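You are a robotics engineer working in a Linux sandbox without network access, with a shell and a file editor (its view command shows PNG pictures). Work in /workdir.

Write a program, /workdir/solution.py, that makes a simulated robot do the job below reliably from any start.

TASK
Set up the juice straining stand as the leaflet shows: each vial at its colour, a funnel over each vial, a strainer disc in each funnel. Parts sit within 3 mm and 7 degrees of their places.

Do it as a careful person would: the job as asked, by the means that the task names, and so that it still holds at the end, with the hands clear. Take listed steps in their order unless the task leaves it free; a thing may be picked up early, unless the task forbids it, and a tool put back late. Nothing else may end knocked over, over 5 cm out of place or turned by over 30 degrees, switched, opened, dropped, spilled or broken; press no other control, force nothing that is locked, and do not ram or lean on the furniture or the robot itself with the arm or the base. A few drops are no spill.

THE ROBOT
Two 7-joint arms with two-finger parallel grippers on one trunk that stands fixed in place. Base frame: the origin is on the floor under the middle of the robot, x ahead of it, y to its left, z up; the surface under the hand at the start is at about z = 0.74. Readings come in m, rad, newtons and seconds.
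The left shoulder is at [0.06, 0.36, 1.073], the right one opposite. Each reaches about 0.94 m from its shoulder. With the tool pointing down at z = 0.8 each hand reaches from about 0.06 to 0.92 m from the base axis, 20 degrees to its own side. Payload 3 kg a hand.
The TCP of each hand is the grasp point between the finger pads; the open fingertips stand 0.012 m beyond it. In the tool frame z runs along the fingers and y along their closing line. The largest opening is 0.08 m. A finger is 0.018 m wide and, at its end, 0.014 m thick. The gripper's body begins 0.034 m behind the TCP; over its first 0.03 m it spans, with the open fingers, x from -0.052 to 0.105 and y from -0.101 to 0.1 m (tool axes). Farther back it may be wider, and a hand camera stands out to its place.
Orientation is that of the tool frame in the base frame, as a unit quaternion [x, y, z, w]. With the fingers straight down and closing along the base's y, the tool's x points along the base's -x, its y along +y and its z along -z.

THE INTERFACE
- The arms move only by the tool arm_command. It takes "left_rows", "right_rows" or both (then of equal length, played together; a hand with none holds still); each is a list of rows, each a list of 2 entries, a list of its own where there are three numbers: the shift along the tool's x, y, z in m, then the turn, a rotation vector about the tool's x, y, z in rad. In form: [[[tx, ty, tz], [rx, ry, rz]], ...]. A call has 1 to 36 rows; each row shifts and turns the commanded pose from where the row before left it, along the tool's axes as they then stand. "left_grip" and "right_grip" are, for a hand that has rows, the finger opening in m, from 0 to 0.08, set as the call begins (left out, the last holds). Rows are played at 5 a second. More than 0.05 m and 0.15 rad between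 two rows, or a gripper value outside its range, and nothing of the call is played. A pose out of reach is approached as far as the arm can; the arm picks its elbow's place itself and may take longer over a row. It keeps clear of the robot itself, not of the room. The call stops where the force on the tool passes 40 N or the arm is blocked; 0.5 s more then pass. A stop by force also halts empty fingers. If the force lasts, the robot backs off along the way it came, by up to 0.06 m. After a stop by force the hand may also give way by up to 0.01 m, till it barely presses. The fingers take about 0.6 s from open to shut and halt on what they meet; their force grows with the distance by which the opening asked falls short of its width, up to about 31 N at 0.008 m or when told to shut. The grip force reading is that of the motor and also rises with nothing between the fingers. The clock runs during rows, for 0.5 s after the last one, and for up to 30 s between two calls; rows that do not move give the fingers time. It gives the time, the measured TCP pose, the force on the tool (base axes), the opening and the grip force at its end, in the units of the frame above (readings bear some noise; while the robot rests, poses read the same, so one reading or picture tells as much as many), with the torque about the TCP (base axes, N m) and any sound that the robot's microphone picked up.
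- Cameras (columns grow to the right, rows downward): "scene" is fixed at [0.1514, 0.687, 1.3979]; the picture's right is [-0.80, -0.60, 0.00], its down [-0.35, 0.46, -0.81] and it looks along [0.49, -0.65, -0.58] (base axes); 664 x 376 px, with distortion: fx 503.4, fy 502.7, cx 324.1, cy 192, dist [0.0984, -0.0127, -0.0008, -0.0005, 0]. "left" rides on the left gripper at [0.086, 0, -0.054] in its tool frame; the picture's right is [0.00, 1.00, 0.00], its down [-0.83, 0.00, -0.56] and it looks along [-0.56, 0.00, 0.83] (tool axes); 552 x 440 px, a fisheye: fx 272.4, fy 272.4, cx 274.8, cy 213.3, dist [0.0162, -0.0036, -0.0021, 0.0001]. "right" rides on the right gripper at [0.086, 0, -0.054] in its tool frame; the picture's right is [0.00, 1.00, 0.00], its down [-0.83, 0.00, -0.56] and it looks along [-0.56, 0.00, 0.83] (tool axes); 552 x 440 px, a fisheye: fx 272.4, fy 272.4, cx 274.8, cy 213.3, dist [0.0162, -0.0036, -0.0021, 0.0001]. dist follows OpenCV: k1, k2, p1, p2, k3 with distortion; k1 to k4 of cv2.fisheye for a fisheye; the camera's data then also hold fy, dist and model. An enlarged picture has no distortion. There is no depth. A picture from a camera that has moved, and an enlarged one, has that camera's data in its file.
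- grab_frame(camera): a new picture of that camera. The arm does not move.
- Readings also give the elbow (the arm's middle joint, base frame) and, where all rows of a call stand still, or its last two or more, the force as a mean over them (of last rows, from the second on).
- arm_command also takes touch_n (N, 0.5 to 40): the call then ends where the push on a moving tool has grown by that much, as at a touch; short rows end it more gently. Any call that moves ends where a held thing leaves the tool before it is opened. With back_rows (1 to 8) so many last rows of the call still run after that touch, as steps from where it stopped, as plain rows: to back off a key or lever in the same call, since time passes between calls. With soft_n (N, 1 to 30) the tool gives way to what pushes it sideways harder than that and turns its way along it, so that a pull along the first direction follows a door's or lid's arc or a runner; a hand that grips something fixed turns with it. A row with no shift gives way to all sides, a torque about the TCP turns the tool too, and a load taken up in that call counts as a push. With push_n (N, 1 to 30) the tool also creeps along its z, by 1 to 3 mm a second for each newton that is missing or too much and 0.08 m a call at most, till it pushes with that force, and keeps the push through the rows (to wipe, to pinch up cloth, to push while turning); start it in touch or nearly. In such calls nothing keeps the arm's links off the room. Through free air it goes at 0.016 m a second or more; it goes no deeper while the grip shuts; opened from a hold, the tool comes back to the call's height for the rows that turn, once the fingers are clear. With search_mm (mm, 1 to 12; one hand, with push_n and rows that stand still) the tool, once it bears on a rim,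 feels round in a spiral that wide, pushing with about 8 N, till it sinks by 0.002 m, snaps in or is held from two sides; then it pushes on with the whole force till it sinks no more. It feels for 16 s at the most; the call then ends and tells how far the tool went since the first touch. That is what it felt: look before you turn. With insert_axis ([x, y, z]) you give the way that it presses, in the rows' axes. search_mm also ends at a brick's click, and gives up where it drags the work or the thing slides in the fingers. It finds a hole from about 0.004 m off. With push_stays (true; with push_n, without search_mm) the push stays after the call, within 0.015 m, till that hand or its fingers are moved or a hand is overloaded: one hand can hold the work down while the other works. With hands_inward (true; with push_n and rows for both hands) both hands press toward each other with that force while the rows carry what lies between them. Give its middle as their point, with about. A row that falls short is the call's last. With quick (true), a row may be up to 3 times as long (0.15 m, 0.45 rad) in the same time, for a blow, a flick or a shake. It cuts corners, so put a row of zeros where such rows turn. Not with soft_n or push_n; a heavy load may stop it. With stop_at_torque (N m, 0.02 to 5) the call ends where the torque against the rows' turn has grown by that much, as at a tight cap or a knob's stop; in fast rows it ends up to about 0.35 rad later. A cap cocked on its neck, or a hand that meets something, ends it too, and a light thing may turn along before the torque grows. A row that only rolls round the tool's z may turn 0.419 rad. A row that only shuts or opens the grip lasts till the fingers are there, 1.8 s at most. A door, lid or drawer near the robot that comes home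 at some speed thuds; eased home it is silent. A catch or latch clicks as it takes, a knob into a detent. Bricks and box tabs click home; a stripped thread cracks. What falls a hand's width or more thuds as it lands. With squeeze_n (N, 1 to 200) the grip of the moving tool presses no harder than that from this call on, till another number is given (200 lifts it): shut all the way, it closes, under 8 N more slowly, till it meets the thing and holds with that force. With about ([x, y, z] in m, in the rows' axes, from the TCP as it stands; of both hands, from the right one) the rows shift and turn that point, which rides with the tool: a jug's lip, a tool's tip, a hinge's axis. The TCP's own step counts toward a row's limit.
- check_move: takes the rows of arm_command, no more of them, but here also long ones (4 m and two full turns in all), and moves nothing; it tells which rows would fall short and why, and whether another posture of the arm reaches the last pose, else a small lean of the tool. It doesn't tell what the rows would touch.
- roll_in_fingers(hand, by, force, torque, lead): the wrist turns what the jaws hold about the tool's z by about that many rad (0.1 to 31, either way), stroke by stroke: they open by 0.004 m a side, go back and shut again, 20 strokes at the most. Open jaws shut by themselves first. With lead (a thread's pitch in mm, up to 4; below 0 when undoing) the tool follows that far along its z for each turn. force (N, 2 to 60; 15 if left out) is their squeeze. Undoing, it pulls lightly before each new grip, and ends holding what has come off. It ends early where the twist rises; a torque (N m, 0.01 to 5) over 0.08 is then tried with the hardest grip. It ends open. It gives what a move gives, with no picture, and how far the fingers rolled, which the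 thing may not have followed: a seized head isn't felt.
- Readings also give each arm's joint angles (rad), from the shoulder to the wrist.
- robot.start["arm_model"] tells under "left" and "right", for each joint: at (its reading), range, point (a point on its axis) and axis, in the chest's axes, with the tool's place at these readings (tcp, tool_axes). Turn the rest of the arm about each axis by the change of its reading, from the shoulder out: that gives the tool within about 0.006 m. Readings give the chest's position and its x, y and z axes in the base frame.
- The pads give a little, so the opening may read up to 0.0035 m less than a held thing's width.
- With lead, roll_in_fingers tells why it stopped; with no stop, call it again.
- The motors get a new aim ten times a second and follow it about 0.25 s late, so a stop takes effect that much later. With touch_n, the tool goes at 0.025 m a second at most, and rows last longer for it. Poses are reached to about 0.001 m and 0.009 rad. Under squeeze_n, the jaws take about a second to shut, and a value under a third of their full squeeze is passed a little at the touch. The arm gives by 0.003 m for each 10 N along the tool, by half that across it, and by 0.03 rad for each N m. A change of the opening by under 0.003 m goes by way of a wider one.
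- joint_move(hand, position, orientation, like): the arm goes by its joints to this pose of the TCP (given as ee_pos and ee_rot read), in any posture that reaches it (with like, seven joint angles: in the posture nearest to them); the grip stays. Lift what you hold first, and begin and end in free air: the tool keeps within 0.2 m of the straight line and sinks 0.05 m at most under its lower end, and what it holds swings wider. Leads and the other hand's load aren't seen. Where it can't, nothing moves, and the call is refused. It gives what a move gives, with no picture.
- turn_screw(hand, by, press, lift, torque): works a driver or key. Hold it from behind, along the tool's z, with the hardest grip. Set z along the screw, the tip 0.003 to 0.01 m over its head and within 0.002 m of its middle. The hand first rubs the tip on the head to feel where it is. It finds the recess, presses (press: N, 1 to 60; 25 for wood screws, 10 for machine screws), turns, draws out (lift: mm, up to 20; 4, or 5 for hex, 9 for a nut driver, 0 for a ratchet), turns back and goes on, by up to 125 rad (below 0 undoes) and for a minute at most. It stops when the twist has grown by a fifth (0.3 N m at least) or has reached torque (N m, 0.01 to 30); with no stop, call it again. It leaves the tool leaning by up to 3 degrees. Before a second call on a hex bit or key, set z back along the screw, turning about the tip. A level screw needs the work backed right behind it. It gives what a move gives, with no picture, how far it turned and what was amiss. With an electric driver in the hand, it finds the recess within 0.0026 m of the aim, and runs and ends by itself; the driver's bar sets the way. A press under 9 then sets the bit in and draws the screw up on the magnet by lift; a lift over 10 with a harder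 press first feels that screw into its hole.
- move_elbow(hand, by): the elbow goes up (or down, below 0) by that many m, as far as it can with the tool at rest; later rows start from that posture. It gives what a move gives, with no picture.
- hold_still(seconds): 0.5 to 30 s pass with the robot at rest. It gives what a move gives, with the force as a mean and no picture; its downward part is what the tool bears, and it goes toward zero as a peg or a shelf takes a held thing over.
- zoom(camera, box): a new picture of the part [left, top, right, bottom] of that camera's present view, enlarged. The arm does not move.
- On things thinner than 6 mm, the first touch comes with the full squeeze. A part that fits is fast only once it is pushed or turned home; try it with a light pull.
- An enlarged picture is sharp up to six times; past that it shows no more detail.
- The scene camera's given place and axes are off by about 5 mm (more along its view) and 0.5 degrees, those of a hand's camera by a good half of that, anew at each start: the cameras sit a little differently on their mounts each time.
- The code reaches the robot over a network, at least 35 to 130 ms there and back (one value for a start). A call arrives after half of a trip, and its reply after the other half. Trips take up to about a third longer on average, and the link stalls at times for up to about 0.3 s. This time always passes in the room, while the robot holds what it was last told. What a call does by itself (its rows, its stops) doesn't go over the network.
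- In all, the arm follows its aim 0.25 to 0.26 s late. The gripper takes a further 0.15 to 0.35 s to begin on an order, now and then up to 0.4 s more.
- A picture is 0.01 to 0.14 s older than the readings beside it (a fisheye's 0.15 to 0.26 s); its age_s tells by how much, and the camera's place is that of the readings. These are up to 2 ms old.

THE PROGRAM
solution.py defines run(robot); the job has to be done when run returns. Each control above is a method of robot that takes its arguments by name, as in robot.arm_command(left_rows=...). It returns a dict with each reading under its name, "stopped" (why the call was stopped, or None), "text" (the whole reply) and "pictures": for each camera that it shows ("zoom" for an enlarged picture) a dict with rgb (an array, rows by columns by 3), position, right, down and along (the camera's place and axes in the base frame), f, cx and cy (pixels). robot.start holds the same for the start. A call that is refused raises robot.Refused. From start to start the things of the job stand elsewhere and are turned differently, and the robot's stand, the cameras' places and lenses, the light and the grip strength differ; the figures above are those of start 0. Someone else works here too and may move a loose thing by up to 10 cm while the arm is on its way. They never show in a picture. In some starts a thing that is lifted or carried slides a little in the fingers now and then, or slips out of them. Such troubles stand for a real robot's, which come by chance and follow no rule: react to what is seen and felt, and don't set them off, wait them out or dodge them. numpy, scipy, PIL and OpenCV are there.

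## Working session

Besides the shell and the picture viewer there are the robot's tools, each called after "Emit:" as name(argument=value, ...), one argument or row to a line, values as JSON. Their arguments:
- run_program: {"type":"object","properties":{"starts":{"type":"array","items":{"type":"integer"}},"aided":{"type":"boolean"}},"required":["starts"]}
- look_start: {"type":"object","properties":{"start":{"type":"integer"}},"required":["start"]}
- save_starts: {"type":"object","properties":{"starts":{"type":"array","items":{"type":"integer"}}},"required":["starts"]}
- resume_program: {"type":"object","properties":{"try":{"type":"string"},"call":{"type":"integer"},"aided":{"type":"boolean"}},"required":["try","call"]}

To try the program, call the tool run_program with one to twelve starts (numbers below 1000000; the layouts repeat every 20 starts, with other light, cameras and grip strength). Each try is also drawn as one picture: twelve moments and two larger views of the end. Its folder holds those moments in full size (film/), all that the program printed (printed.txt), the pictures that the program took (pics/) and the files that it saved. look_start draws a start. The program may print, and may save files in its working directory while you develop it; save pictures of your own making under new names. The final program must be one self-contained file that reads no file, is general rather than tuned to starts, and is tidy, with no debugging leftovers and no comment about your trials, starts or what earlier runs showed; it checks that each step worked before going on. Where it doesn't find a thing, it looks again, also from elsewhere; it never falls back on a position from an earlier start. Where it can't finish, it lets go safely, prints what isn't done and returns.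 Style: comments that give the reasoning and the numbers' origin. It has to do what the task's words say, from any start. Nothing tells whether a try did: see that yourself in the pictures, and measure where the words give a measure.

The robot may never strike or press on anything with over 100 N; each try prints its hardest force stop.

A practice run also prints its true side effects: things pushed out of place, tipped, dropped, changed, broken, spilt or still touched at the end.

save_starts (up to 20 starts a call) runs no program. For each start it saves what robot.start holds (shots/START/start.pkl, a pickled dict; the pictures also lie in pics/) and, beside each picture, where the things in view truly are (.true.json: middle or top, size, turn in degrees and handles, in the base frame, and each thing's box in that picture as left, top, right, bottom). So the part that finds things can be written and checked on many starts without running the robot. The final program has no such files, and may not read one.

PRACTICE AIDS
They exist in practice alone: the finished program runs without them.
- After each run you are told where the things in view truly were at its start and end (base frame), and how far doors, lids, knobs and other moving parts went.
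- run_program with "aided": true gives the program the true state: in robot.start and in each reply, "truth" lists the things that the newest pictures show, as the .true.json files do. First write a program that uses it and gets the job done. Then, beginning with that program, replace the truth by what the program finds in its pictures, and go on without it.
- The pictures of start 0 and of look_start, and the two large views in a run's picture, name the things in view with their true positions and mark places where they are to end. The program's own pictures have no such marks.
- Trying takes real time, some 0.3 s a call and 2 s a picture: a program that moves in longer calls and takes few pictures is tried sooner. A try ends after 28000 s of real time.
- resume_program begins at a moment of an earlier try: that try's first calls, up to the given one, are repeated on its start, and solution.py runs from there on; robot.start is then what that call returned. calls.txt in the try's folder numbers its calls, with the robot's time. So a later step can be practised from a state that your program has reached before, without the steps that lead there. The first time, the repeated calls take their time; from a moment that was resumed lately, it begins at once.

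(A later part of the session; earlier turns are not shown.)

Emit:
run_program(
  starts=[174,175,176,177,178,179,180,181,182,183,190,193],
)

```text
start 174: the program ran to its end; ended at 971 s after 520 calls; force stops 0; side effects: none; picture: runs/025_start174/film.png
truly, at the start (base frame, m): pillar middle [0.399, 0.36, 0.786], turned -115.0 degrees; pillar middle [0.393, 0.451, 0.786], turned -117.0 degrees; bridge bar middle [0.364, 0.128, 0.746], turned -85.0 degrees; red vial middle [0.493, 0.388, 0.771], turned -6.0 degrees; filter funnel middle [0.51, -0.164, 0.778], turned -90.0 degrees; strainer disc middle [0.428, -0.124, 0.762], turned -85.0 degrees; yellow vial middle [0.614, 0.245, 0.771], turned 13.0 degrees; filter funnel middle [0.444, -0.289, 0.768], turned 33.0 degrees; strainer disc middle [0.416, -0.204, 0.762], turned -78.0 degrees; green vial middle [0.558, 0.45, 0.771], turned 13.0 degrees; filter funnel middle [0.416, -0.401, 0.768], turned 72.0 degrees; strainer disc middle [0.379, -0.316, 0.762], turned 86.0 degrees; blue vial middle [0.522, 0.334, 0.771], turned 153.0 degrees; filter funnel middle [0.57, -0.192, 0.778], turned -90.0 degrees; strainer disc middle [0.355, -0.186, 0.762], turned -5.0 degrees; purple vial middle [0.703, 0.375, 0.771], turned -158.0 degrees
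truly, at the end (base frame, m): pillar middle [0.509, -0.058, 0.794], turned -130.0 degrees; pillar middle [0.509, 0.258, 0.794], turned -117.0 degrees; bridge bar middle [0.509, 0.1, 0.83], turned -90.0 degrees; red vial middle [0.509, 0.211, 0.779], turned -6.0 degrees; filter funnel middle [0.509, 0.211, 0.836], turned -90.0 degrees; strainer disc middle [0.509, 0.212, 0.862], turned -76.0 degrees; yellow vial middle [0.508, 0.155, 0.779], turned 14.0 degrees; filter funnel middle [0.509, 0.044, 0.836], turned 2.0 degrees; strainer disc middle [0.509, 0.155, 0.862], turned -78.0 degrees; green vial middle [0.508, 0.1, 0.779], turned 13.0 degrees; filter funnel middle [0.508, 0.099, 0.836], turned 73.0 degrees; strainer disc middle [0.509, 0.043, 0.862], turned 87.0 degrees; blue vial middle [0.508, 0.043, 0.779], turned 153.0 degrees; filter funnel middle [0.509, 0.155, 0.836], turned -90.0 degrees; strainer disc middle [0.508, 0.098, 0.862], turned -10.0 degrees; purple vial middle [0.508, -0.013, 0.779], turned -158.0 degrees
426 Taking stock: a funnel is not where it was.
469 identify funnel [ 0.632 -0.327  0.759] lean 58 hd 66 -> funnel [ 0.632 -0.328  0.758] lean 60 hd 67 0.74 [62, 63, 64] 3s
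476 aside funnel [ 0.632 -0.328  0.758] lean 60 hd 67 -> funnel [ 0.632 -0.328  0.758] lean 60 hd 67 False
511 aside funnel [ 0.632 -0.328  0.758] lean 60 hd 67 -> funnel [ 0.632 -0.328  0.758] lean 60 hd 67 False
545 aside funnel [ 0.632 -0.328  0.758] lean 60 hd 67 -> funnel [ 0.632 -0.328  0.758] lean 60 hd 67 False
627 identify funnel [ 0.632 -0.327  0.758] lean 58 hd 66 -> funnel [ 0.632 -0.327  0.759] lean 57 hd 66 0.75 [77, 78, 79] 3s
627 push funnel [ 0.632 -0.328  0.758] lean 60 hd 67 True
627 aside funnel [ 0.632 -0.327  0.758] lean 57 hd 66 -> funnel [ 0.632 -0.327  0.758] lean 57 hd 66 False
702 identify funnel [ 0.641 -0.286  0.758] lean 58 hd 87 -> funnel [ 0.641 -0.286  0.758] lean 58 hd 87 0.74 [84, 85, 86] 3s
702 push funnel [ 0.632 -0.327  0.758] lean 57 hd 66 True
963 inspect 113 115 b(0.0 0.4) f(-0.1 0.2) f(0.2 -0.1) f(-0.8 0.1) f(-0.3 0.5) f(0.9 0.0) d(-0.3 0.4) d(-0.8 -0.5) d(-1.3 -0.8) d(-1.0 -0.2) d(-0.1 0.0)
970 The stand is set up.
970 end real 1113

start 175: the program ran to its end; ended at 795 s after 480 calls; force stops 0; side effects: none; picture: runs/025_start175/film.png
truly, at the start (base frame, m): pillar middle [0.525, 0.338, 0.786], turned -89.0 degrees; pillar middle [0.674, 0.341, 0.786], turned -53.0 degrees; bridge bar middle [0.524, 0.08, 0.746], turned -92.0 degrees; red vial middle [0.648, 0.403, 0.771], turned 29.0 degrees; filter funnel middle [0.66, -0.164, 0.778], turned -90.0 degrees; strainer disc middle [0.59, -0.126, 0.762], turned -91.0 degrees; yellow vial middle [0.766, 0.188, 0.771], turned 100.0 degrees; filter funnel middle [0.66, -0.22, 0.778], turned -90.0 degrees; strainer disc middle [0.596, -0.202, 0.762], turned 67.0 degrees; green vial middle [0.647, 0.473, 0.771], turned -107.0 degrees;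 filter funnel middle [0.66, -0.276, 0.778], turned -90.0 degrees; strainer disc middle [0.652, -0.414, 0.762], turned -145.0 degrees; blue vial middle [0.523, 0.287, 0.771], turned 103.0 degrees; filter funnel middle [0.72, -0.192, 0.778], turned -90.0 degrees; strainer disc middle [0.527, -0.183, 0.762], turned -103.0 degrees; purple vial middle [0.893, 0.251, 0.771], turned 69.0 degrees
truly, at the end (base frame, m): pillar middle [0.659, 0.257, 0.794], turned -89.0 degrees; pillar middle [0.659, -0.059, 0.794], turned -39.0 degrees; bridge bar middle [0.659, 0.099, 0.83], turned -90.0 degrees; red vial middle [0.659, 0.211, 0.779], turned 30.0 degrees; filter funnel middle [0.659, 0.211, 0.836], turned -92.0 degrees; strainer disc middle [0.66, 0.211, 0.862], turned -92.0 degrees; yellow vial middle [0.66, 0.155, 0.779], turned 99.0 degrees; filter funnel middle [0.659, 0.043, 0.836], turned -91.0 degrees; strainer disc middle [0.659, 0.043, 0.862], turned 70.0 degrees; green vial middle [0.658, 0.1, 0.779], turned -106.0 degrees; filter funnel middle [0.66, 0.155, 0.836], turned -89.0 degrees; strainer disc middle [0.659, -0.012, 0.862], turned -144.0 degrees; blue vial middle [0.658, 0.043, 0.779], turned 103.0 degrees; filter funnel middle [0.659, 0.099, 0.836], turned -90.0 degrees; strainer disc middle [0.659, 0.156, 0.862], turned -103.0 degrees; purple vial middle [0.658, -0.011, 0.779], turned 24.0 degrees
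720 inspect 92 94 b(-0.4 -0.9) f(-1.0 -0.1) f(-1.1 -0.2) f(-1.2 -0.6) f(0.0 -0.8) f(-0.7 -0.5) d(-1.8 1.2) d(-2.1 0.5) d(-2.5 -0.6) d(-1.2 -0.0) d(-0.9 1.1)
790 inspect 100 102 b(-0.3 -0.8) f(-0.4 -0.0) f(0.7 -0.0) f(0.2 -0.0) f(0.1 -0.7) f(-0.7 -0.3) d(0.3 0.0) d(-0.1 0.3) d(0.7 0.9) d(-0.9 -0.0) d(-0.8 1.0)
795 The stand is set up.
795 end real 993

start 176: the program ran to its end; ended at 838 s after 470 calls; force stops 0; side effects: none; picture: runs/025_start176/film.png
truly, at the start (base frame, m): pillar middle [0.518, 0.311, 0.786], turned -126.0 degrees; pillar middle [0.485, 0.368, 0.786], turned -91.0 degrees; bridge bar middle [0.458, 0.057, 0.746], turned -90.0 degrees; red vial middle [0.663, 0.362, 0.771], turned 168.0 degrees; filter funnel middle [0.61, -0.164, 0.778], turned -90.0 degrees; strainer disc middle [0.556, -0.114, 0.762], turned -86.0 degrees; yellow vial middle [0.709, 0.252, 0.771], turned 52.0 degrees; filter funnel middle [0.61, -0.22, 0.778], turned -90.0 degrees; strainer disc middle [0.505, -0.227, 0.762], turned -55.0 degrees; green vial middle [0.663, 0.48, 0.771], turned -101.0 degrees; filter funnel middle [0.65, -0.375, 0.761], turned 178.0 degrees; strainer disc middle [0.561, -0.323, 0.762], turned 134.0 degrees; blue vial middle [0.585, 0.396, 0.771], turned -164.0 degrees; filter funnel middle [0.758, -0.163, 0.768], turned -76.0 degrees; strainer disc middle [0.471, -0.169, 0.762], turned -95.0 degrees; purple vial middle [0.798, 0.392, 0.771], turned 114.0 degrees
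truly, at the end (base frame, m): pillar middle [0.608, -0.058, 0.794], turned -126.0 degrees; pillar middle [0.609, 0.258, 0.794], turned -91.0 degrees; bridge bar middle [0.608, 0.099, 0.83], turned -90.0 degrees; red vial middle [0.608, 0.211, 0.779], turned 168.0 degrees; filter funnel middle [0.608, 0.155, 0.836], turned -91.0 degrees; strainer disc middle [0.61, -0.013, 0.862], turned -86.0 degrees; yellow vial middle [0.608, 0.156, 0.779], turned 51.0 degrees; filter funnel middle [0.609, 0.043, 0.836], turned -93.0 degrees; strainer disc middle [0.609, 0.099, 0.862], turned -55.0 degrees; green vial middle [0.608, 0.099, 0.779], turned -102.0 degrees; filter funnel middle [0.61, 0.211, 0.836], turned 12.0 degrees; strainer disc middle [0.61, 0.044, 0.862], turned 131.0 degrees; blue vial middle [0.608, 0.044, 0.779], turned -164.0 degrees; filter funnel middle [0.608, 0.099, 0.836], turned -76.0 degrees; strainer disc middle [0.61, 0.212, 0.862], turned -95.0 degrees; purple vial middle [0.608, -0.011, 0.779], turned 99.0 degrees
80 identify funnel [ 0.65  -0.375  0.761] lean 88 hd -92 -> funnel [ 0.65  -0.374  0.762] lean 90 hd -91 0.65 [12, 13, 14] 5s
422 aside funnel [ 0.65  -0.374  0.761] lean 90 hd -91 -> funnel [ 0.676 -0.385  0.758] lean 57 hd -10 True
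735 Taking stock: a disc is not where it was.
830 inspect 102 104 b(-0.9 -0.5) f(0.4 -0.6) f(-1.5 -1.0) f(-0.8 -0.6) f(-0.0 -0.5) f(0.1 -0.7) d(0.3 0.5) d(-1.8 -0.3) d(-0.7 -0.8) d(0.6 0.2) d(0.7 0.1)
838 The stand is set up.
838 end real 1050

start 177: the program ran to its end; ended at 961 s after 559 calls; force stops 0; side effects: none; picture: runs/025_start177/film.png
truly, at the start (base frame, m): pillar middle [0.441, 0.277, 0.786], turned -116.0 degrees; pillar middle [0.489, 0.233, 0.786], turned -89.0 degrees; bridge bar middle [0.458, 0.03, 0.746], turned -92.0 degrees; red vial middle [0.526, 0.348, 0.771], turned -86.0 degrees; filter funnel middle [0.56, -0.214, 0.778], turned -90.0 degrees; strainer disc middle [0.426, -0.217, 0.762], turned -106.0 degrees; yellow vial middle [0.677, 0.211, 0.771], turned 59.0 degrees; filter funnel middle [0.56, -0.27, 0.778], turned -90.0 degrees; strainer disc middle [0.496, -0.254, 0.762], turned -117.0 degrees; green vial middle [0.452, 0.366, 0.771], turned 153.0 degrees; filter funnel middle [0.56, -0.326, 0.778], turned -90.0 degrees; strainer disc middle [0.474, -0.341, 0.762], turned -101.0 degrees; blue vial middle [0.585, 0.342, 0.771], turned -74.0 degrees; filter funnel middle [0.673, -0.14, 0.768], turned -123.0 degrees; strainer disc middle [0.37, -0.07, 0.762], turned 48.0 degrees; purple vial middle [0.669, 0.275, 0.771], turned 104.0 degrees
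truly, at the end (base frame, m): pillar middle [0.559, 0.208, 0.794], turned -116.0 degrees; pillar middle [0.559, -0.108, 0.794], turned -91.0 degrees; bridge bar middle [0.558, 0.051, 0.83], turned -90.0 degrees; red vial middle [0.559, 0.161, 0.779], turned -86.0 degrees; filter funnel middle [0.558, -0.007, 0.836], turned -105.0 degrees; strainer disc middle [0.56, 0.049, 0.862], turned -107.0 degrees; yellow vial middle [0.558, 0.106, 0.779], turned 59.0 degrees; filter funnel middle [0.559, 0.05, 0.836], turned -88.0 degrees; strainer disc middle [0.558, -0.007, 0.862], turned -116.0 degrees; green vial middle [0.558, 0.049, 0.779], turned 152.0 degrees; filter funnel middle [0.559, 0.162, 0.836], turned -90.0 degrees; strainer disc middle [0.559, -0.062, 0.862], turned -101.0 degrees; blue vial middle [0.559, -0.007, 0.779], turned -74.0 degrees; filter funnel middle [0.559, 0.106, 0.836], turned -123.0 degrees; strainer disc middle [0.559, 0.162, 0.862], turned 48.0 degrees; purple vial middle [0.558, -0.063, 0.779], turned 104.0 degrees
81 aside bar [0.458 0.031 0.752] lean 0 hd -96 -> bar [0.432 0.03  0.752] lean 0 hd -81 True
solution.py:520: RuntimeWarning: Mean of empty slice.
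  return points[seen], tangents[seen], seen.mean()
  ret = ret.dtype.type(ret / rcount)
378 Taking stock: the bar does not go into its place.
448 Taking stock: the bar did not stay in its place.
514 identify bar [0.559 0.106 0.842] lean 7 hd -93 -> bar [0.559 0.106 0.841] lean 7 hd -83 0.87 [66, 67, 68] 14s
928 inspect 121 123 b(-0.9 0.9) f(0.1 0.3) f(0.1 0.3) f(0.0 0.1) f(-1.0 -0.3) f(-1.5 0.1) d(-0.5 0.3) d(0.0 -0.3) d(0.4 -0.0) d(-1.2 -0.3) d(-1.9 0.2)
954 inspect 125 127 b(-0.9 1.1) f(0.1 0.2) f(-0.1 0.3) f(-0.2 0.3) f(-1.2 -0.1) f(-0.5 0.4) d(-0.7 0.2) d(0.0 -0.0) d(0.1 0.1) d(-1.4 -0.1) d(-0.2 0.6)
961 The stand is set up.
961 end real 1259

start 178: the program ran to its end; ended at 828 s after 491 calls; force stops 0; side effects: none; picture: runs/025_start178/film.png
truly, at the start (base frame, m): pillar middle [0.454, 0.313, 0.786], turned -103.0 degrees; pillar middle [0.492, 0.367, 0.786], turned -78.0 degrees; bridge bar middle [0.517, 0.061, 0.746], turned -92.0 degrees; red vial middle [0.453, 0.252, 0.771], turned 22.0 degrees; filter funnel middle [0.61, -0.214, 0.778], turned -90.0 degrees; strainer disc middle [0.496, -0.192, 0.762], turned -114.0 degrees; yellow vial middle [0.749, 0.238, 0.771], turned 94.0 degrees; filter funnel middle [0.61, -0.27, 0.778], turned -90.0 degrees; strainer disc middle [0.505, -0.261, 0.762], turned -76.0 degrees; green vial middle [0.501, 0.476, 0.771], turned 1.0 degrees; filter funnel middle [0.564, -0.401, 0.768], turned 144.0 degrees; strainer disc middle [0.53, -0.321, 0.762], turned -92.0 degrees; blue vial middle [0.539, 0.349, 0.771], turned 56.0 degrees; filter funnel middle [0.67, -0.242, 0.778], turned -90.0 degrees; strainer disc middle [0.428, -0.024, 0.762], turned 133.0 degrees; purple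 vial middle [0.683, 0.425, 0.771], turned 15.0 degrees
truly, at the end (base frame, m): pillar middle [0.609, -0.109, 0.794], turned -103.0 degrees; pillar middle [0.609, 0.207, 0.794], turned -79.0 degrees; bridge bar middle [0.609, 0.049, 0.83], turned -90.0 degrees; red vial middle [0.608, 0.162, 0.779], turned 22.0 degrees; filter funnel middle [0.609, 0.105, 0.836], turned -90.0 degrees; strainer disc middle [0.608, 0.049, 0.862], turned -110.0 degrees; yellow vial middle [0.608, 0.106, 0.779], turned 93.0 degrees; filter funnel middle [0.608, -0.007, 0.836], turned -93.0 degrees; strainer disc middle [0.609, -0.007, 0.862], turned -76.0 degrees; green vial middle [0.609, 0.051, 0.779], turned 1.0 degrees; filter funnel middle [0.61, 0.16, 0.836], turned 143.0 degrees; strainer disc middle [0.61, -0.063, 0.862], turned -91.0 degrees; blue vial middle [0.608, -0.006, 0.779], turned 55.0 degrees; filter funnel middle [0.608, 0.049, 0.836], turned -90.0 degrees; strainer disc middle [0.609, 0.161, 0.862], turned 125.0 degrees; purple vial middle [0.608, -0.062, 0.779], turned 15.0 degrees
37 aside bar [0.517 0.06  0.752] lean 0 hd 84 -> bar [0.517 0.06  0.752] lean 0 hd 84 False
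296 aside bar [0.517 0.061 0.752] lean 0 hd -151 -> bar [0.517 0.061 0.752] lean 0 hd -151 False
346 push bar [0.517 0.061 0.752] lean 0 hd -151 True
589 Taking stock: a disc is not where it was.
795 inspect 100 102 b(0.1 -1.0) f(0.5 -1.1) f(-0.2 -0.5) f(-0.7 -0.9) f(-0.6 -0.9) f(-0.3 -0.5) d(0.0 -0.7) d(0.2 -0.0) d(-1.2 -0.1) d(0.1 -0.6) d(-1.8 0.8)
821 inspect 104 106 b(-0.1 -1.0) f(0.5 -1.1) f(-0.3 -0.5) f(-0.8 -0.8) f(-0.7 -0.9) f(-0.4 -0.2) d(-0.0 -0.8) d(-0.0 -0.1) d(-1.3 -0.1) d(0.2 -0.7) d(0.1 -0.5)
828 The stand is set up.
828 end real 1010

start 179: the program ran to its end; ended at 803 s after 466 calls; force stops 0; side effects: none; picture: runs/025_start179/film.png
truly, at the start (base frame, m): pillar middle [0.584, 0.391, 0.786], turned -82.0 degrees; pillar middle [0.562, 0.437, 0.786], turned -97.0 degrees; bridge bar middle [0.535, 0.124, 0.746], turned -92.0 degrees; red vial middle [0.723, 0.348, 0.771], turned 62.0 degrees; filter funnel middle [0.642, -0.111, 0.761], turned 71.0 degrees; strainer disc middle [0.579, -0.11, 0.762], turned -91.0 degrees; yellow vial middle [0.767, 0.26, 0.771], turned -118.0 degrees; filter funnel middle [0.66, -0.22, 0.778], turned -90.0 degrees; strainer disc middle [0.576, -0.164, 0.762], turned 167.0 degrees; green vial middle [0.639, 0.474, 0.771], turned 134.0 degrees; filter funnel middle [0.66, -0.276, 0.778], turned -90.0 degrees; strainer disc middle [0.624, -0.388, 0.762], turned -9.0 degrees; blue vial middle [0.658, 0.351, 0.771], turned 88.0 degrees; filter funnel middle [0.865, -0.179, 0.768], turned -175.0 degrees; strainer disc middle [0.511, -0.143, 0.762], turned -148.0 degrees; purple vial middle [0.678, 0.419, 0.771], turned 156.0 degrees
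truly, at the end (base frame, m): pillar middle [0.659, 0.258, 0.794], turned -81.0 degrees; pillar middle [0.659, -0.059, 0.794], turned -107.0 degrees; bridge bar middle [0.659, 0.1, 0.83], turned -90.0 degrees; red vial middle [0.658, 0.212, 0.779], turned 61.0 degrees; filter funnel middle [0.659, 0.211, 0.836], turned 18.0 degrees; strainer disc middle [0.659, 0.211, 0.862], turned -91.0 degrees; yellow vial middle [0.659, 0.156, 0.779], turned -119.0 degrees; filter funnel middle [0.659, 0.099, 0.836], turned -90.0 degrees; strainer disc middle [0.659, 0.099, 0.862], turned 167.0 degrees; green vial middle [0.66, 0.101, 0.779], turned 126.0 degrees; filter funnel middle [0.659, 0.155, 0.836], turned -91.0 degrees; strainer disc middle [0.66, 0.043, 0.862], turned -10.0 degrees; blue vial middle [0.659, 0.044, 0.779], turned 90.0 degrees; filter funnel middle [0.659, -0.013, 0.836], turned -130.0 degrees; strainer disc middle [0.659, 0.155, 0.862], turned -147.0 degrees; purple vial middle [0.658, -0.011, 0.779], turned 157.0 degrees
87 identify funnel [ 0.644 -0.111  0.762] lean 47 hd 91 -> funnel [ 0.644 -0.111  0.761] lean 48 hd 91 0.81 [12, 13, 14] 13s
118 identify vial [0.64  0.474 0.773] lean 1 hd -157 -> vial [0.64  0.474 0.772] lean 1 hd 132 0.78 [15, 16, 17] 3s
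321 Taking stock: the left hand did not arrive: stopped in row 7 (left hand): the held thing left the tool; the commanded pose is now the measured one.
796 inspect 102 104 b(0.3 -0.1) f(-0.4 -0.6) f(0.1 -0.6) f(0.3 -0.9) f(-0.2 -0.6) f(-0.4 -0.8) d(-0.6 -0.2) d(-0.5 -0.3) d(-0.6 -0.5) d(0.5 -1.0) d(-1.2 0.6)
803 The stand is set up.
803 end real 991

start 180: the program ran to its end; ended at 1269 s after 699 calls; force stops 0; side effects: none; picture: runs/025_start180/film.png
truly, at the start (base frame, m): pillar middle [0.596, 0.239, 0.786], turned -103.0 degrees; pillar middle [0.653, 0.388, 0.786], turned -118.0 degrees; bridge bar middle [0.842, 0.195, 0.746], turned -89.0 degrees; red vial middle [0.72, 0.383, 0.771], turned -176.0 degrees; filter funnel middle [0.713, -0.162, 0.761], turned 13.0 degrees; strainer disc middle [0.603, -0.134, 0.762], turned -91.0 degrees; yellow vial middle [0.696, 0.309, 0.771], turned -106.0 degrees; filter funnel middle [0.71, -0.27, 0.778], turned -90.0 degrees; strainer disc middle [0.539, -0.138, 0.762], turned -89.0 degrees; green vial middle [0.757, 0.45, 0.771], turned -66.0 degrees; filter funnel middle [0.74, -0.38, 0.768], turned 29.0 degrees; strainer disc middle [0.657, -0.44, 0.762], turned -2.0 degrees; blue vial middle [0.647, 0.261, 0.771], turned -93.0 degrees; filter funnel middle [0.77, -0.242, 0.778], turned -90.0 degrees; strainer disc middle [0.618, -0.205, 0.762], turned -41.0 degrees; purple vial middle [0.925, 0.346, 0.771], turned 89.0 degrees
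truly, at the end (base frame, m): pillar middle [0.709, 0.207, 0.794], turned -63.0 degrees; pillar middle [0.709, -0.108, 0.794], turned -118.0 degrees; bridge bar middle [0.709, 0.049, 0.83], turned -90.0 degrees; red vial middle [0.708, 0.162, 0.779], turned 180.0 degrees; filter funnel middle [0.708, 0.049, 0.836], turned 16.0 degrees; strainer disc middle [0.71, 0.104, 0.862], turned -91.0 degrees; yellow vial middle [0.708, 0.106, 0.779], turned -105.0 degrees; filter funnel middle [0.709, 0.161, 0.836], turned -105.0 degrees; strainer disc middle [0.709, 0.162, 0.862], turned -88.0 degrees; green vial middle [0.708, 0.049, 0.779], turned -67.0 degrees; filter funnel middle [0.708, -0.007, 0.836], turned 30.0 degrees; strainer disc middle [0.708, 0.049, 0.862], turned -3.0 degrees; blue vial middle [0.709, -0.006, 0.779], turned -94.0 degrees; filter funnel middle [0.709, 0.105, 0.836], turned -91.0 degrees; strainer disc middle [0.709, -0.006, 0.862], turned -41.0 degrees; purple vial middle [0.709, -0.062, 0.779], turned 44.0 degrees
89 identify funnel [ 0.712 -0.162  0.762] lean 49 hd 93 -> funnel [ 0.712 -0.162  0.762] lean 47 hd 93 0.81 [12, 13, 14] 11s
131 aside funnel [ 0.712 -0.162  0.762] lean 47 hd 93 -> funnel [ 0.709 -0.326  0.778] lean 0 hd -28 True
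277 Taking stock: the left hand did not arrive: stopped in row 15 (left hand): the held thing left the tool; the commanded pose is now the measured one.
321 identify vial [0.905 0.232 0.755] lean 88 hd 1 -> vial [0.906 0.232 0.754] lean 90 hd 1 0.80 [38, 39, 40] 2s
373 aside vial [0.906 0.232 0.754] lean 90 hd 1 -> vial [0.707 0.53  0.754] lean 89 hd 90 True
397 Taking stock: the left hand did not arrive: stopped in row 9 (left hand): the held thing left the tool; the commanded pose is now the measured one.
444 identify vial [0.701 0.535 0.754] lean 90 hd 90 -> vial [0.701 0.535 0.754] lean 90 hd 90 0.86 [50, 51, 52] 1s
534 Taking stock: the left hand did not arrive: stopped in row 12 (left hand): the held thing left the tool; the commanded pose is now the measured one.
586 identify vial [0.713 0.155 0.782] lean 19 hd -61 -> pillar [0.687 0.176 0.771] lean 88 hd -113 0.60 [65, 66, 67] 8s
623 identify vial [0.713 0.155 0.782] lean 19 hd -61 -> vial [0.713 0.155 0.782] lean 20 hd -61 0.56 [68, 69, 70] 5s
665 aside pillar [0.687 0.177 0.771] lean 88 hd -113 -> pillar [0.57  0.259 0.751] lean 90 hd -120 True
677 Taking stock: a vial is not where it was.
1213 inspect 140 142 b(-0.8 -0.2) f(-1.3 -0.8) f(-1.0 -0.6) f(-0.9 -0.1) f(-1.3 -0.3) f(-0.2 0.1) d(-1.9 -0.2) d(-2.5 -1.0) d(-1.6 -0.2) d(-0.8 0.5) d(-1.3 -0.1)
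1263 inspect 146 148 b(-0.7 -0.3) f(-0.2 -0.3) f(-0.4 -0.5) f(-0.8 -0.2) f(-1.1 -0.5) f(-0.1 -0.2) d(-0.3 0.5) d(0.6 -0.9) d(-1.4 -0.3) d(-0.5 0.2) d(-1.0 -0.6)
1268 The stand is set up.
1268 end real 1564

start 181: the program ran to its end; ended at 1030 s after 581 calls; force stops 0; side effects: none; picture: runs/025_start181/film.png
truly, at the start (base frame, m): pillar middle [0.359, 0.229, 0.786], turned -104.0 degrees; pillar middle [0.263, 0.326, 0.786], turned -76.0 degrees; bridge bar middle [0.268, -0.011, 0.746], turned -95.0 degrees; red vial middle [0.412, 0.353, 0.771], turned 89.0 degrees; filter funnel middle [0.41, -0.264, 0.778], turned -90.0 degrees; strainer disc middle [0.352, -0.231, 0.762], turned -120.0 degrees; yellow vial middle [0.47, 0.25, 0.771], turned -77.0 degrees; filter funnel middle [0.41, -0.32, 0.778], turned -90.0 degrees; strainer disc middle [0.306, -0.309, 0.762], turned -77.0 degrees; green vial middle [0.465, 0.41, 0.771], turned 145.0 degrees; filter funnel middle [0.392, -0.427, 0.768], turned 117.0 degrees; strainer disc middle [0.327, -0.394, 0.762], turned -97.0 degrees; blue vial middle [0.424, 0.282, 0.771], turned 93.0 degrees; filter funnel middle [0.597, -0.335, 0.768], turned 9.0 degrees; strainer disc middle [0.246, -0.308, 0.762], turned -75.0 degrees; purple vial middle [0.553, 0.27, 0.771], turned 105.0 degrees
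truly, at the end (base frame, m): pillar middle [0.409, 0.158, 0.794], turned -105.0 degrees; pillar middle [0.409, -0.158, 0.794], turned -1.0 degrees; bridge bar middle [0.409, -0.001, 0.83], turned -90.0 degrees; red vial middle [0.409, 0.113, 0.779], turned 90.0 degrees; filter funnel middle [0.409, 0.056, 0.836], turned -88.0 degrees; strainer disc middle [0.41, 0.111, 0.862], turned -118.0 degrees; yellow vial middle [0.408, 0.057, 0.779], turned -77.0 degrees; filter funnel middle [0.409, -0.056, 0.836], turned -75.0 degrees; strainer disc middle [0.41, -0.001, 0.862], turned -77.0 degrees; green vial middle [0.408, 0.001, 0.779], turned 145.0 degrees; filter funnel middle [0.408, -0.113, 0.836], turned 126.0 degrees; strainer disc middle [0.41, -0.056, 0.862], turned -70.0 degrees; blue vial middle [0.408, -0.055, 0.779], turned 93.0 degrees; filter funnel middle [0.41, 0.0, 0.836], turned 10.0 degrees; strainer disc middle [0.41, 0.055, 0.862], turned -76.0 degrees; purple vial middle [0.409, -0.111, 0.779], turned -96.0 degrees
104 Taking stock: the left hand did not arrive: stopped in row 18 (left hand): the held thing left the tool; the commanded pose is now the measured one.
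139 identify vial [0.578 0.114 0.754] lean 91 hd 94 -> vial [0.578 0.113 0.753] lean 90 hd 93 0.77 [20, 21, 22] 2s
139 aside vial [0.578 0.113 0.754] lean 90 hd 93 -> vial [0.578 0.113 0.754] lean 90 hd 93 False
170 aside vial [0.577 0.114 0.754] lean 89 hd 94 -> vial [0.577 0.114 0.754] lean 89 hd 94 False
201 aside vial [0.577 0.114 0.754] lean 89 hd 94 -> vial [0.577 0.114 0.754] lean 89 hd 94 False
229 aside vial [0.577 0.114 0.754] lean 89 hd 94 -> vial [0.577 0.114 0.754] lean 89 hd 94 False
304 identify vial [0.575 0.173 0.753] lean 91 hd 93 -> vial [0.574 0.173 0.753] lean 90 hd 93 0.82 [39, 40, 41] 1s
304 push vial [0.578 0.113 0.754] lean 89 hd 94 True
541 Taking stock: a funnel is not where it was.
837 Taking stock: a disc is not where it was.
926 aside disc [ 0.269 -0.4    0.763] lean 0 hd 41 -> disc [ 0.406 -0.48   0.763] lean 0 hd 168 True
962 inspect 119 121 b(0.1 -0.6) f(-0.4 -1.2) f(-0.8 0.3) f(-1.0 0.4) f(-1.0 -0.4) f(-0.8 -0.7) d(-0.2 -1.3) d(-2.2 0.3) d(-2.6 0.9) d(-2.7 0.5) d(-1.3 0.6)
1023 inspect 127 129 b(0.1 -0.7) f(-0.4 -1.3) f(0.4 -0.1) f(0.5 0.1) f(-0.4 0.1) f(-0.6 -0.6) d(-0.0 -1.2) d(-0.2 -0.9) d(0.1 -0.7) d(0.1 0.1) d(-1.2 0.8)
1030 The stand is set up.
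1030 end real 1293

start 182: the program ran to its end; ended at 927 s after 521 calls; force stops 0; side effects: none; picture: runs/025_start182/film.png
truly, at the start (base frame, m): pillar middle [0.449, 0.362, 0.786], turned -105.0 degrees; pillar middle [0.434, 0.413, 0.786], turned -96.0 degrees; bridge bar middle [0.437, 0.133, 0.746], turned -87.0 degrees; red vial middle [0.547, 0.448, 0.771], turned -78.0 degrees; filter funnel middle [0.56, -0.164, 0.778], turned -90.0 degrees; strainer disc middle [0.455, -0.106, 0.762], turned -96.0 degrees; yellow vial middle [0.708, 0.304, 0.771], turned 132.0 degrees; filter funnel middle [0.56, -0.22, 0.778], turned -90.0 degrees; strainer disc middle [0.505, -0.119, 0.762], turned -90.0 degrees; green vial middle [0.535, 0.508, 0.771], turned -84.0 degrees; filter funnel middle [0.55, -0.349, 0.758], turned -101.0 degrees; strainer disc middle [0.511, -0.413, 0.762], turned 110.0 degrees; blue vial middle [0.559, 0.323, 0.771], turned 37.0 degrees; filter funnel middle [0.705, -0.231, 0.768], turned 70.0 degrees; strainer disc middle [0.392, -0.116, 0.762], turned 31.0 degrees; purple vial middle [0.73, 0.44, 0.771], turned -95.0 degrees
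truly, at the end (base frame, m): pillar middle [0.559, -0.059, 0.794], turned -106.0 degrees; pillar middle [0.559, 0.257, 0.794], turned -95.0 degrees; bridge bar middle [0.559, 0.099, 0.83], turned -90.0 degrees; red vial middle [0.559, 0.211, 0.779], turned -82.0 degrees; filter funnel middle [0.558, 0.155, 0.836], turned -88.0 degrees; strainer disc middle [0.56, 0.211, 0.862], turned -104.0 degrees; yellow vial middle [0.559, 0.155, 0.779], turned 147.0 degrees; filter funnel middle [0.558, 0.099, 0.836], turned -89.0 degrees; strainer disc middle [0.559, -0.012, 0.862], turned -90.0 degrees; green vial middle [0.56, 0.101, 0.779], turned -75.0 degrees; filter funnel middle [0.559, 0.212, 0.836], turned -16.0 degrees; strainer disc middle [0.558, 0.044, 0.862], turned 111.0 degrees; blue vial middle [0.558, 0.043, 0.779], turned 37.0 degrees; filter funnel middle [0.558, 0.044, 0.836], turned 69.0 degrees; strainer disc middle [0.558, 0.156, 0.862], turned 31.0 degrees; purple vial middle [0.559, -0.012, 0.779], turned -58.0 degrees
77 identify funnel [ 0.551 -0.349  0.758] lean 57 hd -95 -> funnel [ 0.551 -0.348  0.759] lean 58 hd -95 0.72 [12, 13, 14] 9s
100 identify vial [0.548 0.45  0.772] lean 1 hd 65 -> vial [0.546 0.449 0.772] lean 1 hd 103 0.63 [15, 16, 17] 1s
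120 identify vial [0.536 0.509 0.773] lean 1 hd -32 -> vial [0.536 0.508 0.772] lean 0 hd -108 0.65 [18, 19, 20] 3s
224 Taking stock: the left hand did not arrive: stopped in row 8 (left hand): the held thing left the tool; the commanded pose is now the measured one.
272 identify vial [0.68  0.463 0.754] lean 90 hd 157 -> vial [0.68  0.463 0.754] lean 89 hd 157 0.80 [37, 38, 39] 1s
894 inspect 111 113 b(0.2 -1.0) f(0.8 0.5) f(-0.2 -0.6) f(-0.6 -0.9) f(-0.6 -0.0) f(-0.4 -1.2) d(1.0 -0.3) d(-0.4 0.4) d(-0.2 -0.6) d(-1.0 0.9) d(-1.6 -0.8)
919 inspect 115 117 b(0.2 -0.9) f(0.7 0.5) f(-0.2 -0.5) f(-0.6 -0.6) f(-0.5 0.2) f(0.0 -0.1) d(0.6 -0.3) d(-0.6 0.7) d(-0.2 -0.3) d(-0.8 0.9) d(0.5 0.2)
927 The stand is set up.
927 end real 1127

start 183: the program ran to its end; ended at 922 s after 546 calls; force stops 0; side effects: none; picture: runs/025_start183/film.png
truly, at the start (base frame, m): pillar middle [0.507, 0.237, 0.786], turned -59.0 degrees; pillar middle [0.529, 0.342, 0.786], turned -63.0 degrees; bridge bar middle [0.485, 0.002, 0.746], turned 77.0 degrees; red vial middle [0.5, 0.292, 0.771], turned -33.0 degrees; filter funnel middle [0.61, -0.264, 0.778], turned -90.0 degrees; strainer disc middle [0.501, -0.208, 0.762], turned 94.0 degrees; yellow vial middle [0.65, 0.233, 0.771], turned 18.0 degrees; filter funnel middle [0.61, -0.32, 0.778], turned -90.0 degrees; strainer disc middle [0.529, -0.27, 0.762], turned -112.0 degrees; green vial middle [0.593, 0.371, 0.771], turned 56.0 degrees; filter funnel middle [0.652, -0.471, 0.761], turned -160.0 degrees; strainer disc middle [0.471, -0.49, 0.762], turned 158.0 degrees; blue vial middle [0.651, 0.311, 0.771], turned 133.0 degrees; filter funnel middle [0.67, -0.292, 0.778], turned -90.0 degrees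; strainer disc middle [0.522, -0.329, 0.762], turned -74.0 degrees; purple vial middle [0.78, 0.297, 0.771], turned -112.0 degrees
truly, at the end (base frame, m): pillar middle [0.609, 0.158, 0.794], turned -59.0 degrees; pillar middle [0.609, -0.158, 0.794], turned -64.0 degrees; bridge bar middle [0.609, -0.001, 0.83], turned 90.0 degrees; red vial middle [0.609, 0.112, 0.779], turned -33.0 degrees; filter funnel middle [0.609, 0.0, 0.836], turned -87.0 degrees; strainer disc middle [0.611, 0.056, 0.862], turned 94.0 degrees; yellow vial middle [0.608, 0.056, 0.779], turned 17.0 degrees; filter funnel middle [0.61, 0.055, 0.836], turned -89.0 degrees; strainer disc middle [0.61, 0.111, 0.862], turned -110.0 degrees; green vial middle [0.609, 0.0, 0.779], turned 40.0 degrees; filter funnel middle [0.61, 0.11, 0.836], turned -152.0 degrees; strainer disc middle [0.61, -0.113, 0.862], turned 155.0 degrees; blue vial middle [0.608, -0.057, 0.779], turned 133.0 degrees; filter funnel middle [0.609, -0.056, 0.836], turned -89.0 degrees; strainer disc middle [0.61, 0.0, 0.862], turned -74.0 degrees; purple vial middle [0.608, -0.112, 0.779], turned -113.0 degrees
79 identify funnel [ 0.653 -0.471  0.76 ] lean 88 hd -70 -> funnel [ 0.652 -0.47   0.761] lean 90 hd -69 0.70 [12, 13, 14] 3s
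439 aside funnel [ 0.652 -0.47   0.761] lean 90 hd -69 -> funnel [ 0.677 -0.481  0.758] lean 58 hd 1 True
634 Taking stock: a disc is not where it was.
834 inspect 102 104 b(-0.4 -0.5) f(0.3 -0.8) f(-1.1 -0.4) f(-1.3 -0.1) f(-1.4 -0.7) f(-0.7 -0.4) d(0.3 -0.8) d(-1.9 -0.4) d(-1.9 -0.4) d(-2.5 -0.2) d(-1.9 -0.3)
914 inspect 112 114 b(-0.3 -0.8) f(0.6 -1.1) f(0.8 -0.3) f(0.1 0.1) f(-0.1 -0.2) f(0.3 -0.0) d(0.8 -1.0) d(1.4 0.0) d(0.5 0.5) d(0.4 0.5) d(-0.0 -0.4)
922 The stand is set up.
922 end real 1092

start 190: the program ran to its end; ended at 852 s after 517 calls; force stops 0; side effects: none; picture: runs/025_start190/film.png
truly, at the start (base frame, m): pillar middle [0.612, 0.395, 0.786], turned -116.0 degrees; pillar middle [0.656, 0.35, 0.786], turned -76.0 degrees; bridge bar middle [0.54, 0.113, 0.746], turned -90.0 degrees; red vial middle [0.521, 0.468, 0.771], turned -151.0 degrees; filter funnel middle [0.66, -0.164, 0.778], turned -90.0 degrees; strainer disc middle [0.579, -0.142, 0.762], turned 160.0 degrees; yellow vial middle [0.736, 0.315, 0.771], turned 105.0 degrees; filter funnel middle [0.66, -0.22, 0.778], turned -90.0 degrees; strainer disc middle [0.555, -0.236, 0.762], turned -60.0 degrees; green vial middle [0.576, 0.455, 0.771], turned 43.0 degrees; filter funnel middle [0.66, -0.276, 0.778], turned -90.0 degrees; strainer disc middle [0.663, -0.402, 0.762], turned -140.0 degrees; blue vial middle [0.586, 0.322, 0.771], turned -157.0 degrees; filter funnel middle [0.851, -0.094, 0.768], turned 133.0 degrees; strainer disc middle [0.492, -0.236, 0.762], turned 22.0 degrees; purple vial middle [0.66, 0.466, 0.771], turned -135.0 degrees
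truly, at the end (base frame, m): pillar middle [0.659, -0.058, 0.794], turned -116.0 degrees; pillar middle [0.659, 0.258, 0.794], turned -76.0 degrees; bridge bar middle [0.659, 0.099, 0.83], turned -90.0 degrees; red vial middle [0.659, 0.213, 0.779], turned -151.0 degrees; filter funnel middle [0.66, 0.212, 0.836], turned -92.0 degrees; strainer disc middle [0.66, 0.213, 0.862], turned 160.0 degrees; yellow vial middle [0.659, 0.157, 0.779], turned 105.0 degrees; filter funnel middle [0.658, 0.098, 0.836], turned -92.0 degrees; strainer disc middle [0.659, 0.098, 0.862], turned -60.0 degrees; green vial middle [0.658, 0.1, 0.779], turned 40.0 degrees; filter funnel middle [0.659, 0.155, 0.836], turned -91.0 degrees; strainer disc middle [0.658, -0.012, 0.862], turned -140.0 degrees; blue vial middle [0.659, 0.045, 0.779], turned -157.0 degrees; filter funnel middle [0.66, -0.012, 0.836], turned 163.0 degrees; strainer disc middle [0.66, 0.044, 0.862], turned 25.0 degrees; purple vial middle [0.659, -0.011, 0.779], turned -135.0 degrees
76 identify vial [0.576 0.456 0.773] lean 1 hd -84 -> vial [0.576 0.456 0.773] lean 1 hd -116 0.65 [12, 13, 14] 9s
107 aside bar [0.54  0.114 0.752] lean 0 hd 48 -> bar [0.523 0.25  0.752] lean 0 hd 5 True
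770 inspect 98 100 b(0.2 -0.4) f(-0.3 -0.6) f(-0.4 -1.1) f(-0.4 -1.3) f(0.7 -0.4) f(1.4 -0.5) d(-1.7 -0.5) d(-0.7 -2.3) d(-0.4 -1.6) d(0.8 0.7) d(1.9 0.3)
822 inspect 104 106 b(-0.0 -0.5) f(-0.6 -0.6) f(-0.7 -0.5) f(-0.8 -1.3) f(0.4 -0.4) f(0.6 -0.1) d(-1.9 -0.3) d(-1.6 0.4) d(-1.1 -1.4) d(0.4 0.7) d(-1.0 0.3)
847 inspect 108 110 b(-0.1 -0.5) f(0.5 0.6) f(-0.7 -0.5) f(-0.9 -1.2) f(0.3 -0.3) f(0.6 -0.1) d(0.5 1.2) d(-1.7 0.2) d(-1.1 -1.4) d(0.3 0.8) d(-1.0 0.3)
852 The stand is set up.
852 end real 1021

start 193: the program ran to its end; ended at 1008 s after 577 calls; force stops 0; side effects: none; picture: runs/025_start193/film.png
truly, at the start (base frame, m): pillar middle [0.572, 0.217, 0.786], turned -73.0 degrees; pillar middle [0.498, 0.354, 0.786], turned -98.0 degrees; bridge bar middle [0.77, 0.162, 0.746], turned -92.0 degrees; red vial middle [0.624, 0.385, 0.771], turned -157.0 degrees; filter funnel middle [0.656, -0.162, 0.761], turned 6.0 degrees; strainer disc middle [0.549, -0.085, 0.762], turned 96.0 degrees; yellow vial middle [0.689, 0.28, 0.771], turned -117.0 degrees; filter funnel middle [0.66, -0.27, 0.778], turned -90.0 degrees; strainer disc middle [0.518, -0.145, 0.762], turned -98.0 degrees; green vial middle [0.678, 0.567, 0.771], turned 33.0 degrees; filter funnel middle [0.706, -0.407, 0.768], turned 92.0 degrees; strainer disc middle [0.604, -0.363, 0.762], turned 37.0 degrees; blue vial middle [0.514, 0.283, 0.771], turned 143.0 degrees; filter funnel middle [0.773, -0.205, 0.757], turned -88.0 degrees; strainer disc middle [0.542, -0.234, 0.762], turned -86.0 degrees; purple vial middle [0.678, 0.344, 0.771], turned -178.0 degrees
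truly, at the end (base frame, m): pillar middle [0.659, 0.207, 0.794], turned -74.0 degrees; pillar middle [0.659, -0.109, 0.794], turned -83.0 degrees; bridge bar middle [0.659, 0.049, 0.83], turned -90.0 degrees; red vial middle [0.658, 0.162, 0.779], turned -157.0 degrees; filter funnel middle [0.659, 0.104, 0.836], turned 43.0 degrees; strainer disc middle [0.66, 0.161, 0.862], turned 100.0 degrees; yellow vial middle [0.659, 0.106, 0.779], turned -118.0 degrees; filter funnel middle [0.659, 0.049, 0.836], turned -90.0 degrees; strainer disc middle [0.658, 0.105, 0.862], turned -99.0 degrees; green vial middle [0.658, 0.05, 0.779], turned 32.0 degrees; filter funnel middle [0.66, -0.007, 0.836], turned 92.0 degrees; strainer disc middle [0.66, 0.05, 0.862], turned 40.0 degrees; blue vial middle [0.658, -0.006, 0.779], turned 142.0 degrees; filter funnel middle [0.658, 0.161, 0.836], turned -75.0 degrees; strainer disc middle [0.66, -0.062, 0.862], turned -74.0 degrees; purple vial middle [0.658, -0.061, 0.779], turned -177.0 degrees
85 identify funnel [ 0.656 -0.162  0.761] lean 48 hd 86 -> funnel [ 0.656 -0.162  0.761] lean 47 hd 85 0.77 [12, 13, 14] 3s
105 identify funnel [ 0.773 -0.205  0.758] lean 60 hd 2 -> funnel [ 0.774 -0.205  0.758] lean 59 hd 2 0.74 [15, 16, 17] 4s
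105 aside bar [0.771 0.162 0.752] lean 0 hd -47 -> bar [0.771 0.162 0.752] lean 0 hd -47 False
369 aside bar [0.771 0.161 0.752] lean 0 hd -77 -> bar [0.771 0.161 0.752] lean 0 hd -77 False
423 push bar [0.771 0.161 0.752] lean 0 hd -77 True
505 Taking stock: the funnel did not stay in its place.
568 aside funnel [ 0.656 -0.162  0.762] lean 49 hd 83 -> funnel [0.521 0.024 0.758] lean 58 hd 144 True
846 Taking stock: a disc is not where it was.
933 inspect 112 114 b(0.1 -0.5) f(-1.0 -0.0) f(0.2 -0.9) f(-0.1 -1.2) f(0.8 -0.5) f(1.4 -0.5) d(-2.5 -0.1) d(-1.1 -0.6) d(-1.9 -1.2) d(1.0 -0.6) d(1.8 -0.4)
1003 inspect 120 122 b(-0.1 -0.7) f(-0.7 -0.4) f(0.1 -1.3) f(0.1 -0.6) f(0.6 -0.8) f(0.6 -0.5) d(0.2 -0.3) d(-1.3 -1.0) d(-0.0 0.7) d(0.6 -1.0) d(0.0 0.5)
1008 The stand is set up.
1008 end real 1160
```

```bash
cd /workdir && awk '$1>=335 && $1<=545' runs/025_start177/dbg.txt | cut -c1-170 | grep -v -E '^  +bar|refit (vial|disc|funnel)' | head -70; echo ....; awk '$1>=462 && $1<=570' runs/025_start193/dbg.txt | cut -c1-190 | grep -v -E '^  +funnel|refit (vial|disc)' | head -40
```

```text
 340.2   feel 3 (-0.1 -0.1 16.5) 12mr F [0.1, 0.7, -2.1] w 0.0436 the force on the tool changed by as much as 
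 343.3   feel 6 (0.3 0.8 0.2) 8mr F [-0.1, -0.3, 2.4] w 0.0436 
 345.5   held view 49 sc 0.42 slip (-0.4 -0.1 0.1) [ 0.2  7.2 -0.7] w 0.0436
 348.9   held view 50 sc 0.38 slip (0.6 0.0 -0.1) [ 0.1 -0.  -0. ] w 0.0436
 352.2   feel 4 (0.3 -0.2 -0.7) 7mr F [0.2, 0.4, -1.7] w 0.0436 
 355.2   feel 3 (-0.4 -0.5 19.7) 13mr F [0.7, -0.8, -0.3] w 0.0436 the force on the tool changed by as much as 
 358.7   feel 6 (-0.6 1.4 1.2) 8mr F [0.5, 0.0, 2.5] w 0.0437 
 360.7   held view 51 sc 0.35 slip (-1.9 -0.0 0.5) [ 0.   6.9 -0.1] w 0.0437
 364.3   held view 52 sc 0.33 slip (0.8 0.0 -0.2) [ 0. -0. -0.] w 0.0437
 367.8   feel 4 (-0.5 -0.1 0.3) 4mr F [-0.1, 0.5, -2.0] w 0.0437 
 372.9   feel 3 (0.5 0.1 20.1) 9mr F [0.0, 0.1, -2.1] w 0.0437 the force on the tool changed by as much as 
 376.5   feel 6 (1.0 -0.3 1.3) 13mr F [-0.4, -0.2, 0.3] w 0.0437 
 378.4 Taking stock: the bar does not go into its place.
 384.2   held view 53 sc 0.63 slip (19.5 -0.0 -6.9) [-0.4  6.3  0.1] w 0.0437
 384.2 refit base [0.561 0.049 0.761] lean 0 hd -34 (1.8 -1.5 0.0) sc 0.73 sh 0.29 True [53] 
 388.2   held view 54 sc 0.63 slip (0.1 0.1 -0.1) [ 0.2 -0.  -0. ] w 0.0437
 389.9   feel 4 (0.7 0.6 0.4) 4mr F [-0.2, 0.5, -2.6] w 0.0437 
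 394.5   feel 3 (0.1 0.5 11.1) 4mr F [0.0, -0.2, -1.6] w 0.0437 the force on the tool changed by as much as 
 397.4 placed bar (1.4 0.3 -0.0) view 55
 417.6 refit leaflet [0.758 0.079 0.743] lean 60 hd -175 (3.5 3.2 -0.0) sc 0.91 sh 0.30 True [56, 57, 58] 
 417.6 found; lack [] base [0.5595 0.0498 0.761 ] rack True leaflet True real 547
 417.6 plan bar [0.435 0.16  0.752] lean 0 hd -40 left gap 9 -90/0>-90/0 to [0.56  0.05  0.836] draw (0.0 0.0 0.0) 1s
 428.6   feel 6 (0.2 -0.0 0.3) 3mr F [0.2, 0.0, 0.3] w 0.0559 
 434.1   held view 60 sc 0.84 slip (-0.0 0.3 -0.1) [ 0.  -0.3  0. ] w 0.0436
 436.1   feel 4 (-0.1 0.6 0.6) 3mr F [0.3, -0.7, -2.2] w 0.0436 
 441.4   feel 3 (-0.8 0.0 19.1) 12mr F [-0.3, -0.1, -1.3] w 0.0436 the force on the tool changed by as much as 
 444.5   feel 6 (0.4 0.2 4.6) 10mr F [-0.3, 0.2, 0.0] w 0.0436 the force on the tool changed by as much as 
 444.5 refit bar [0.56  0.05  0.836] lean 0 hd -34 (0.0 0.0 0.0) sc 0.24 sh 0.47 False [61] placed
 444.5   centre sc 0.24 sh 0.47 off (0.0 -0.0 -0.0) moved (0.0 0.0 0.0) base [0.5595 0.0498 0.761 ]
 447.5 refit bar [0.56  0.05  0.836] lean 0 hd -34 (0.0 0.0 0.0) sc 0.32 sh 0.75 False [62] placed
 447.5 Taking stock: the bar did not stay in its place.
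 465.1 refit leaflet [0.755 0.081 0.743] lean 59 hd -175 (-2.7 1.6 -0.0) sc 0.74 sh 0.25 True [63, 64, 65] 
 465.1 refit pillar [0.56  0.209 0.794] lean 0 hd -31 (0.0 0.0 0.0) sc 0.28 sh 0.81 False [63, 64, 65] placed
 465.1 suspects (True,) 9s views [63, 64, 65] 
 465.1 suspects (False,) 47s views [63, 64, 65] 
 513.8 identify bar [0.559 0.106 0.842] lean 7 hd -93 -> bar [0.559 0.106 0.841] lean 7 hd -83 0.87 [66, 67, 68] 14s
 513.8 admit bar [0.559 0.106 0.841] lean 7 hd -83 True  
 513.8 found; lack ['vial', 'pillar'] base [0.5594 0.0504 0.761 ] rack True leaflet True real 701
....
 462.6 inspect 58 60 b(-0.3 -0.8)
 468.8 plan funnel [ 0.774 -0.205  0.758] lean 59 hd 2 right gap 10 2/0>-15/-59 to [0.659 0.161 0.808] draw (6.0 0.2 2.0) 5s
 479.2   feel 6 (-1.1 -0.1 2.1) 5mr F [0.3, 0.3, -0.3] w 0.054 
 487.8   held view 61 sc 0.63 slip (-0.7 0.9 0.3) [ 0.4 -0.  -0.6] w 0.0414
 489.9   feel 4 (0.4 -1.5 -0.9) 7mr F [0.0, -0.1, -0.3] w 0.0414 
 498.6   feel 3 (-2.0 -0.2 5.3) 7mr F [0.1, 0.6, 0.7] w 0.0414 the force on the tool changed by as much as 
 498.6 refit funnel [0.656 0.16  0.836] lean 0 hd 2 (-3.3 -0.5 0.0) sc 0.62 sh 0.38 True [62] placed
 502.2   centre sc 0.62 sh 0.38 off (-3.3 -1.4 0.0) moved (2.3 1.8 0.9) base [0.6596 0.0494 0.761 ]
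 505.1 Taking stock: the funnel did not stay in its place.
 526.9 admit funnel [0.66  0.161 0.836] lean 0 hd -2 True  placed
 526.9 found; lack [] base [0.6594 0.0495 0.761 ] rack True leaflet True real 623
 526.9 no plan for ['funnel [ 0.656 -0.162  0.762] lean 49 hd 83'] 0s
 526.9 aside? funnel [ 0.656 -0.162  0.762] lean 49 hd 83
 526.9 no plan for ['funnel [ 0.656 -0.162  0.762] lean 49 hd 83'] 0s
 526.9 plan funnel [ 0.656 -0.162  0.762] lean 49 hd 83 right gap 9 -97/30>-30/21 to [0.54  0.008 0.743] draw (-35.7 4.5 8.0) 5s
 544.0 refit funnel [ 0.657 -0.163  0.762] lean 51 hd 83 (0.8 -0.8 0.0) sc 0.36 sh 0.65 True [67] 
 547.6   feel 6 (0.4 -0.9 1.5) 4mr F [0.4, -0.5, 0.5] w 0.0536 
 557.2   held view 68 sc 0.82 slip (-0.8 1.0 -1.0) [0.1 3.2 0.6] w 0.0406
 559.1   feel 4 (1.4 -0.4 0.9) 4mr F [0.7, -0.3, -0.7] w 0.0406 
 564.7   feel 3 (0.3 -0.6 10.8) 7mr F [-0.5, -0.3, -0.6] w 0.0406 the force on the tool changed by as much as 
 567.6 refit funnel [0.521 0.024 0.758] lean 58 hd 144 (1.5 1.4 -0.0) sc 0.24 sh 1.00 True [69] 
 567.6 placed funnel (-0.1 1.9 0.0) view 69
 567.6 aside funnel [ 0.656 -0.162  0.762] lean 49 hd 83 -> funnel [0.521 0.024 0.758] lean 58 hd 144 True
```

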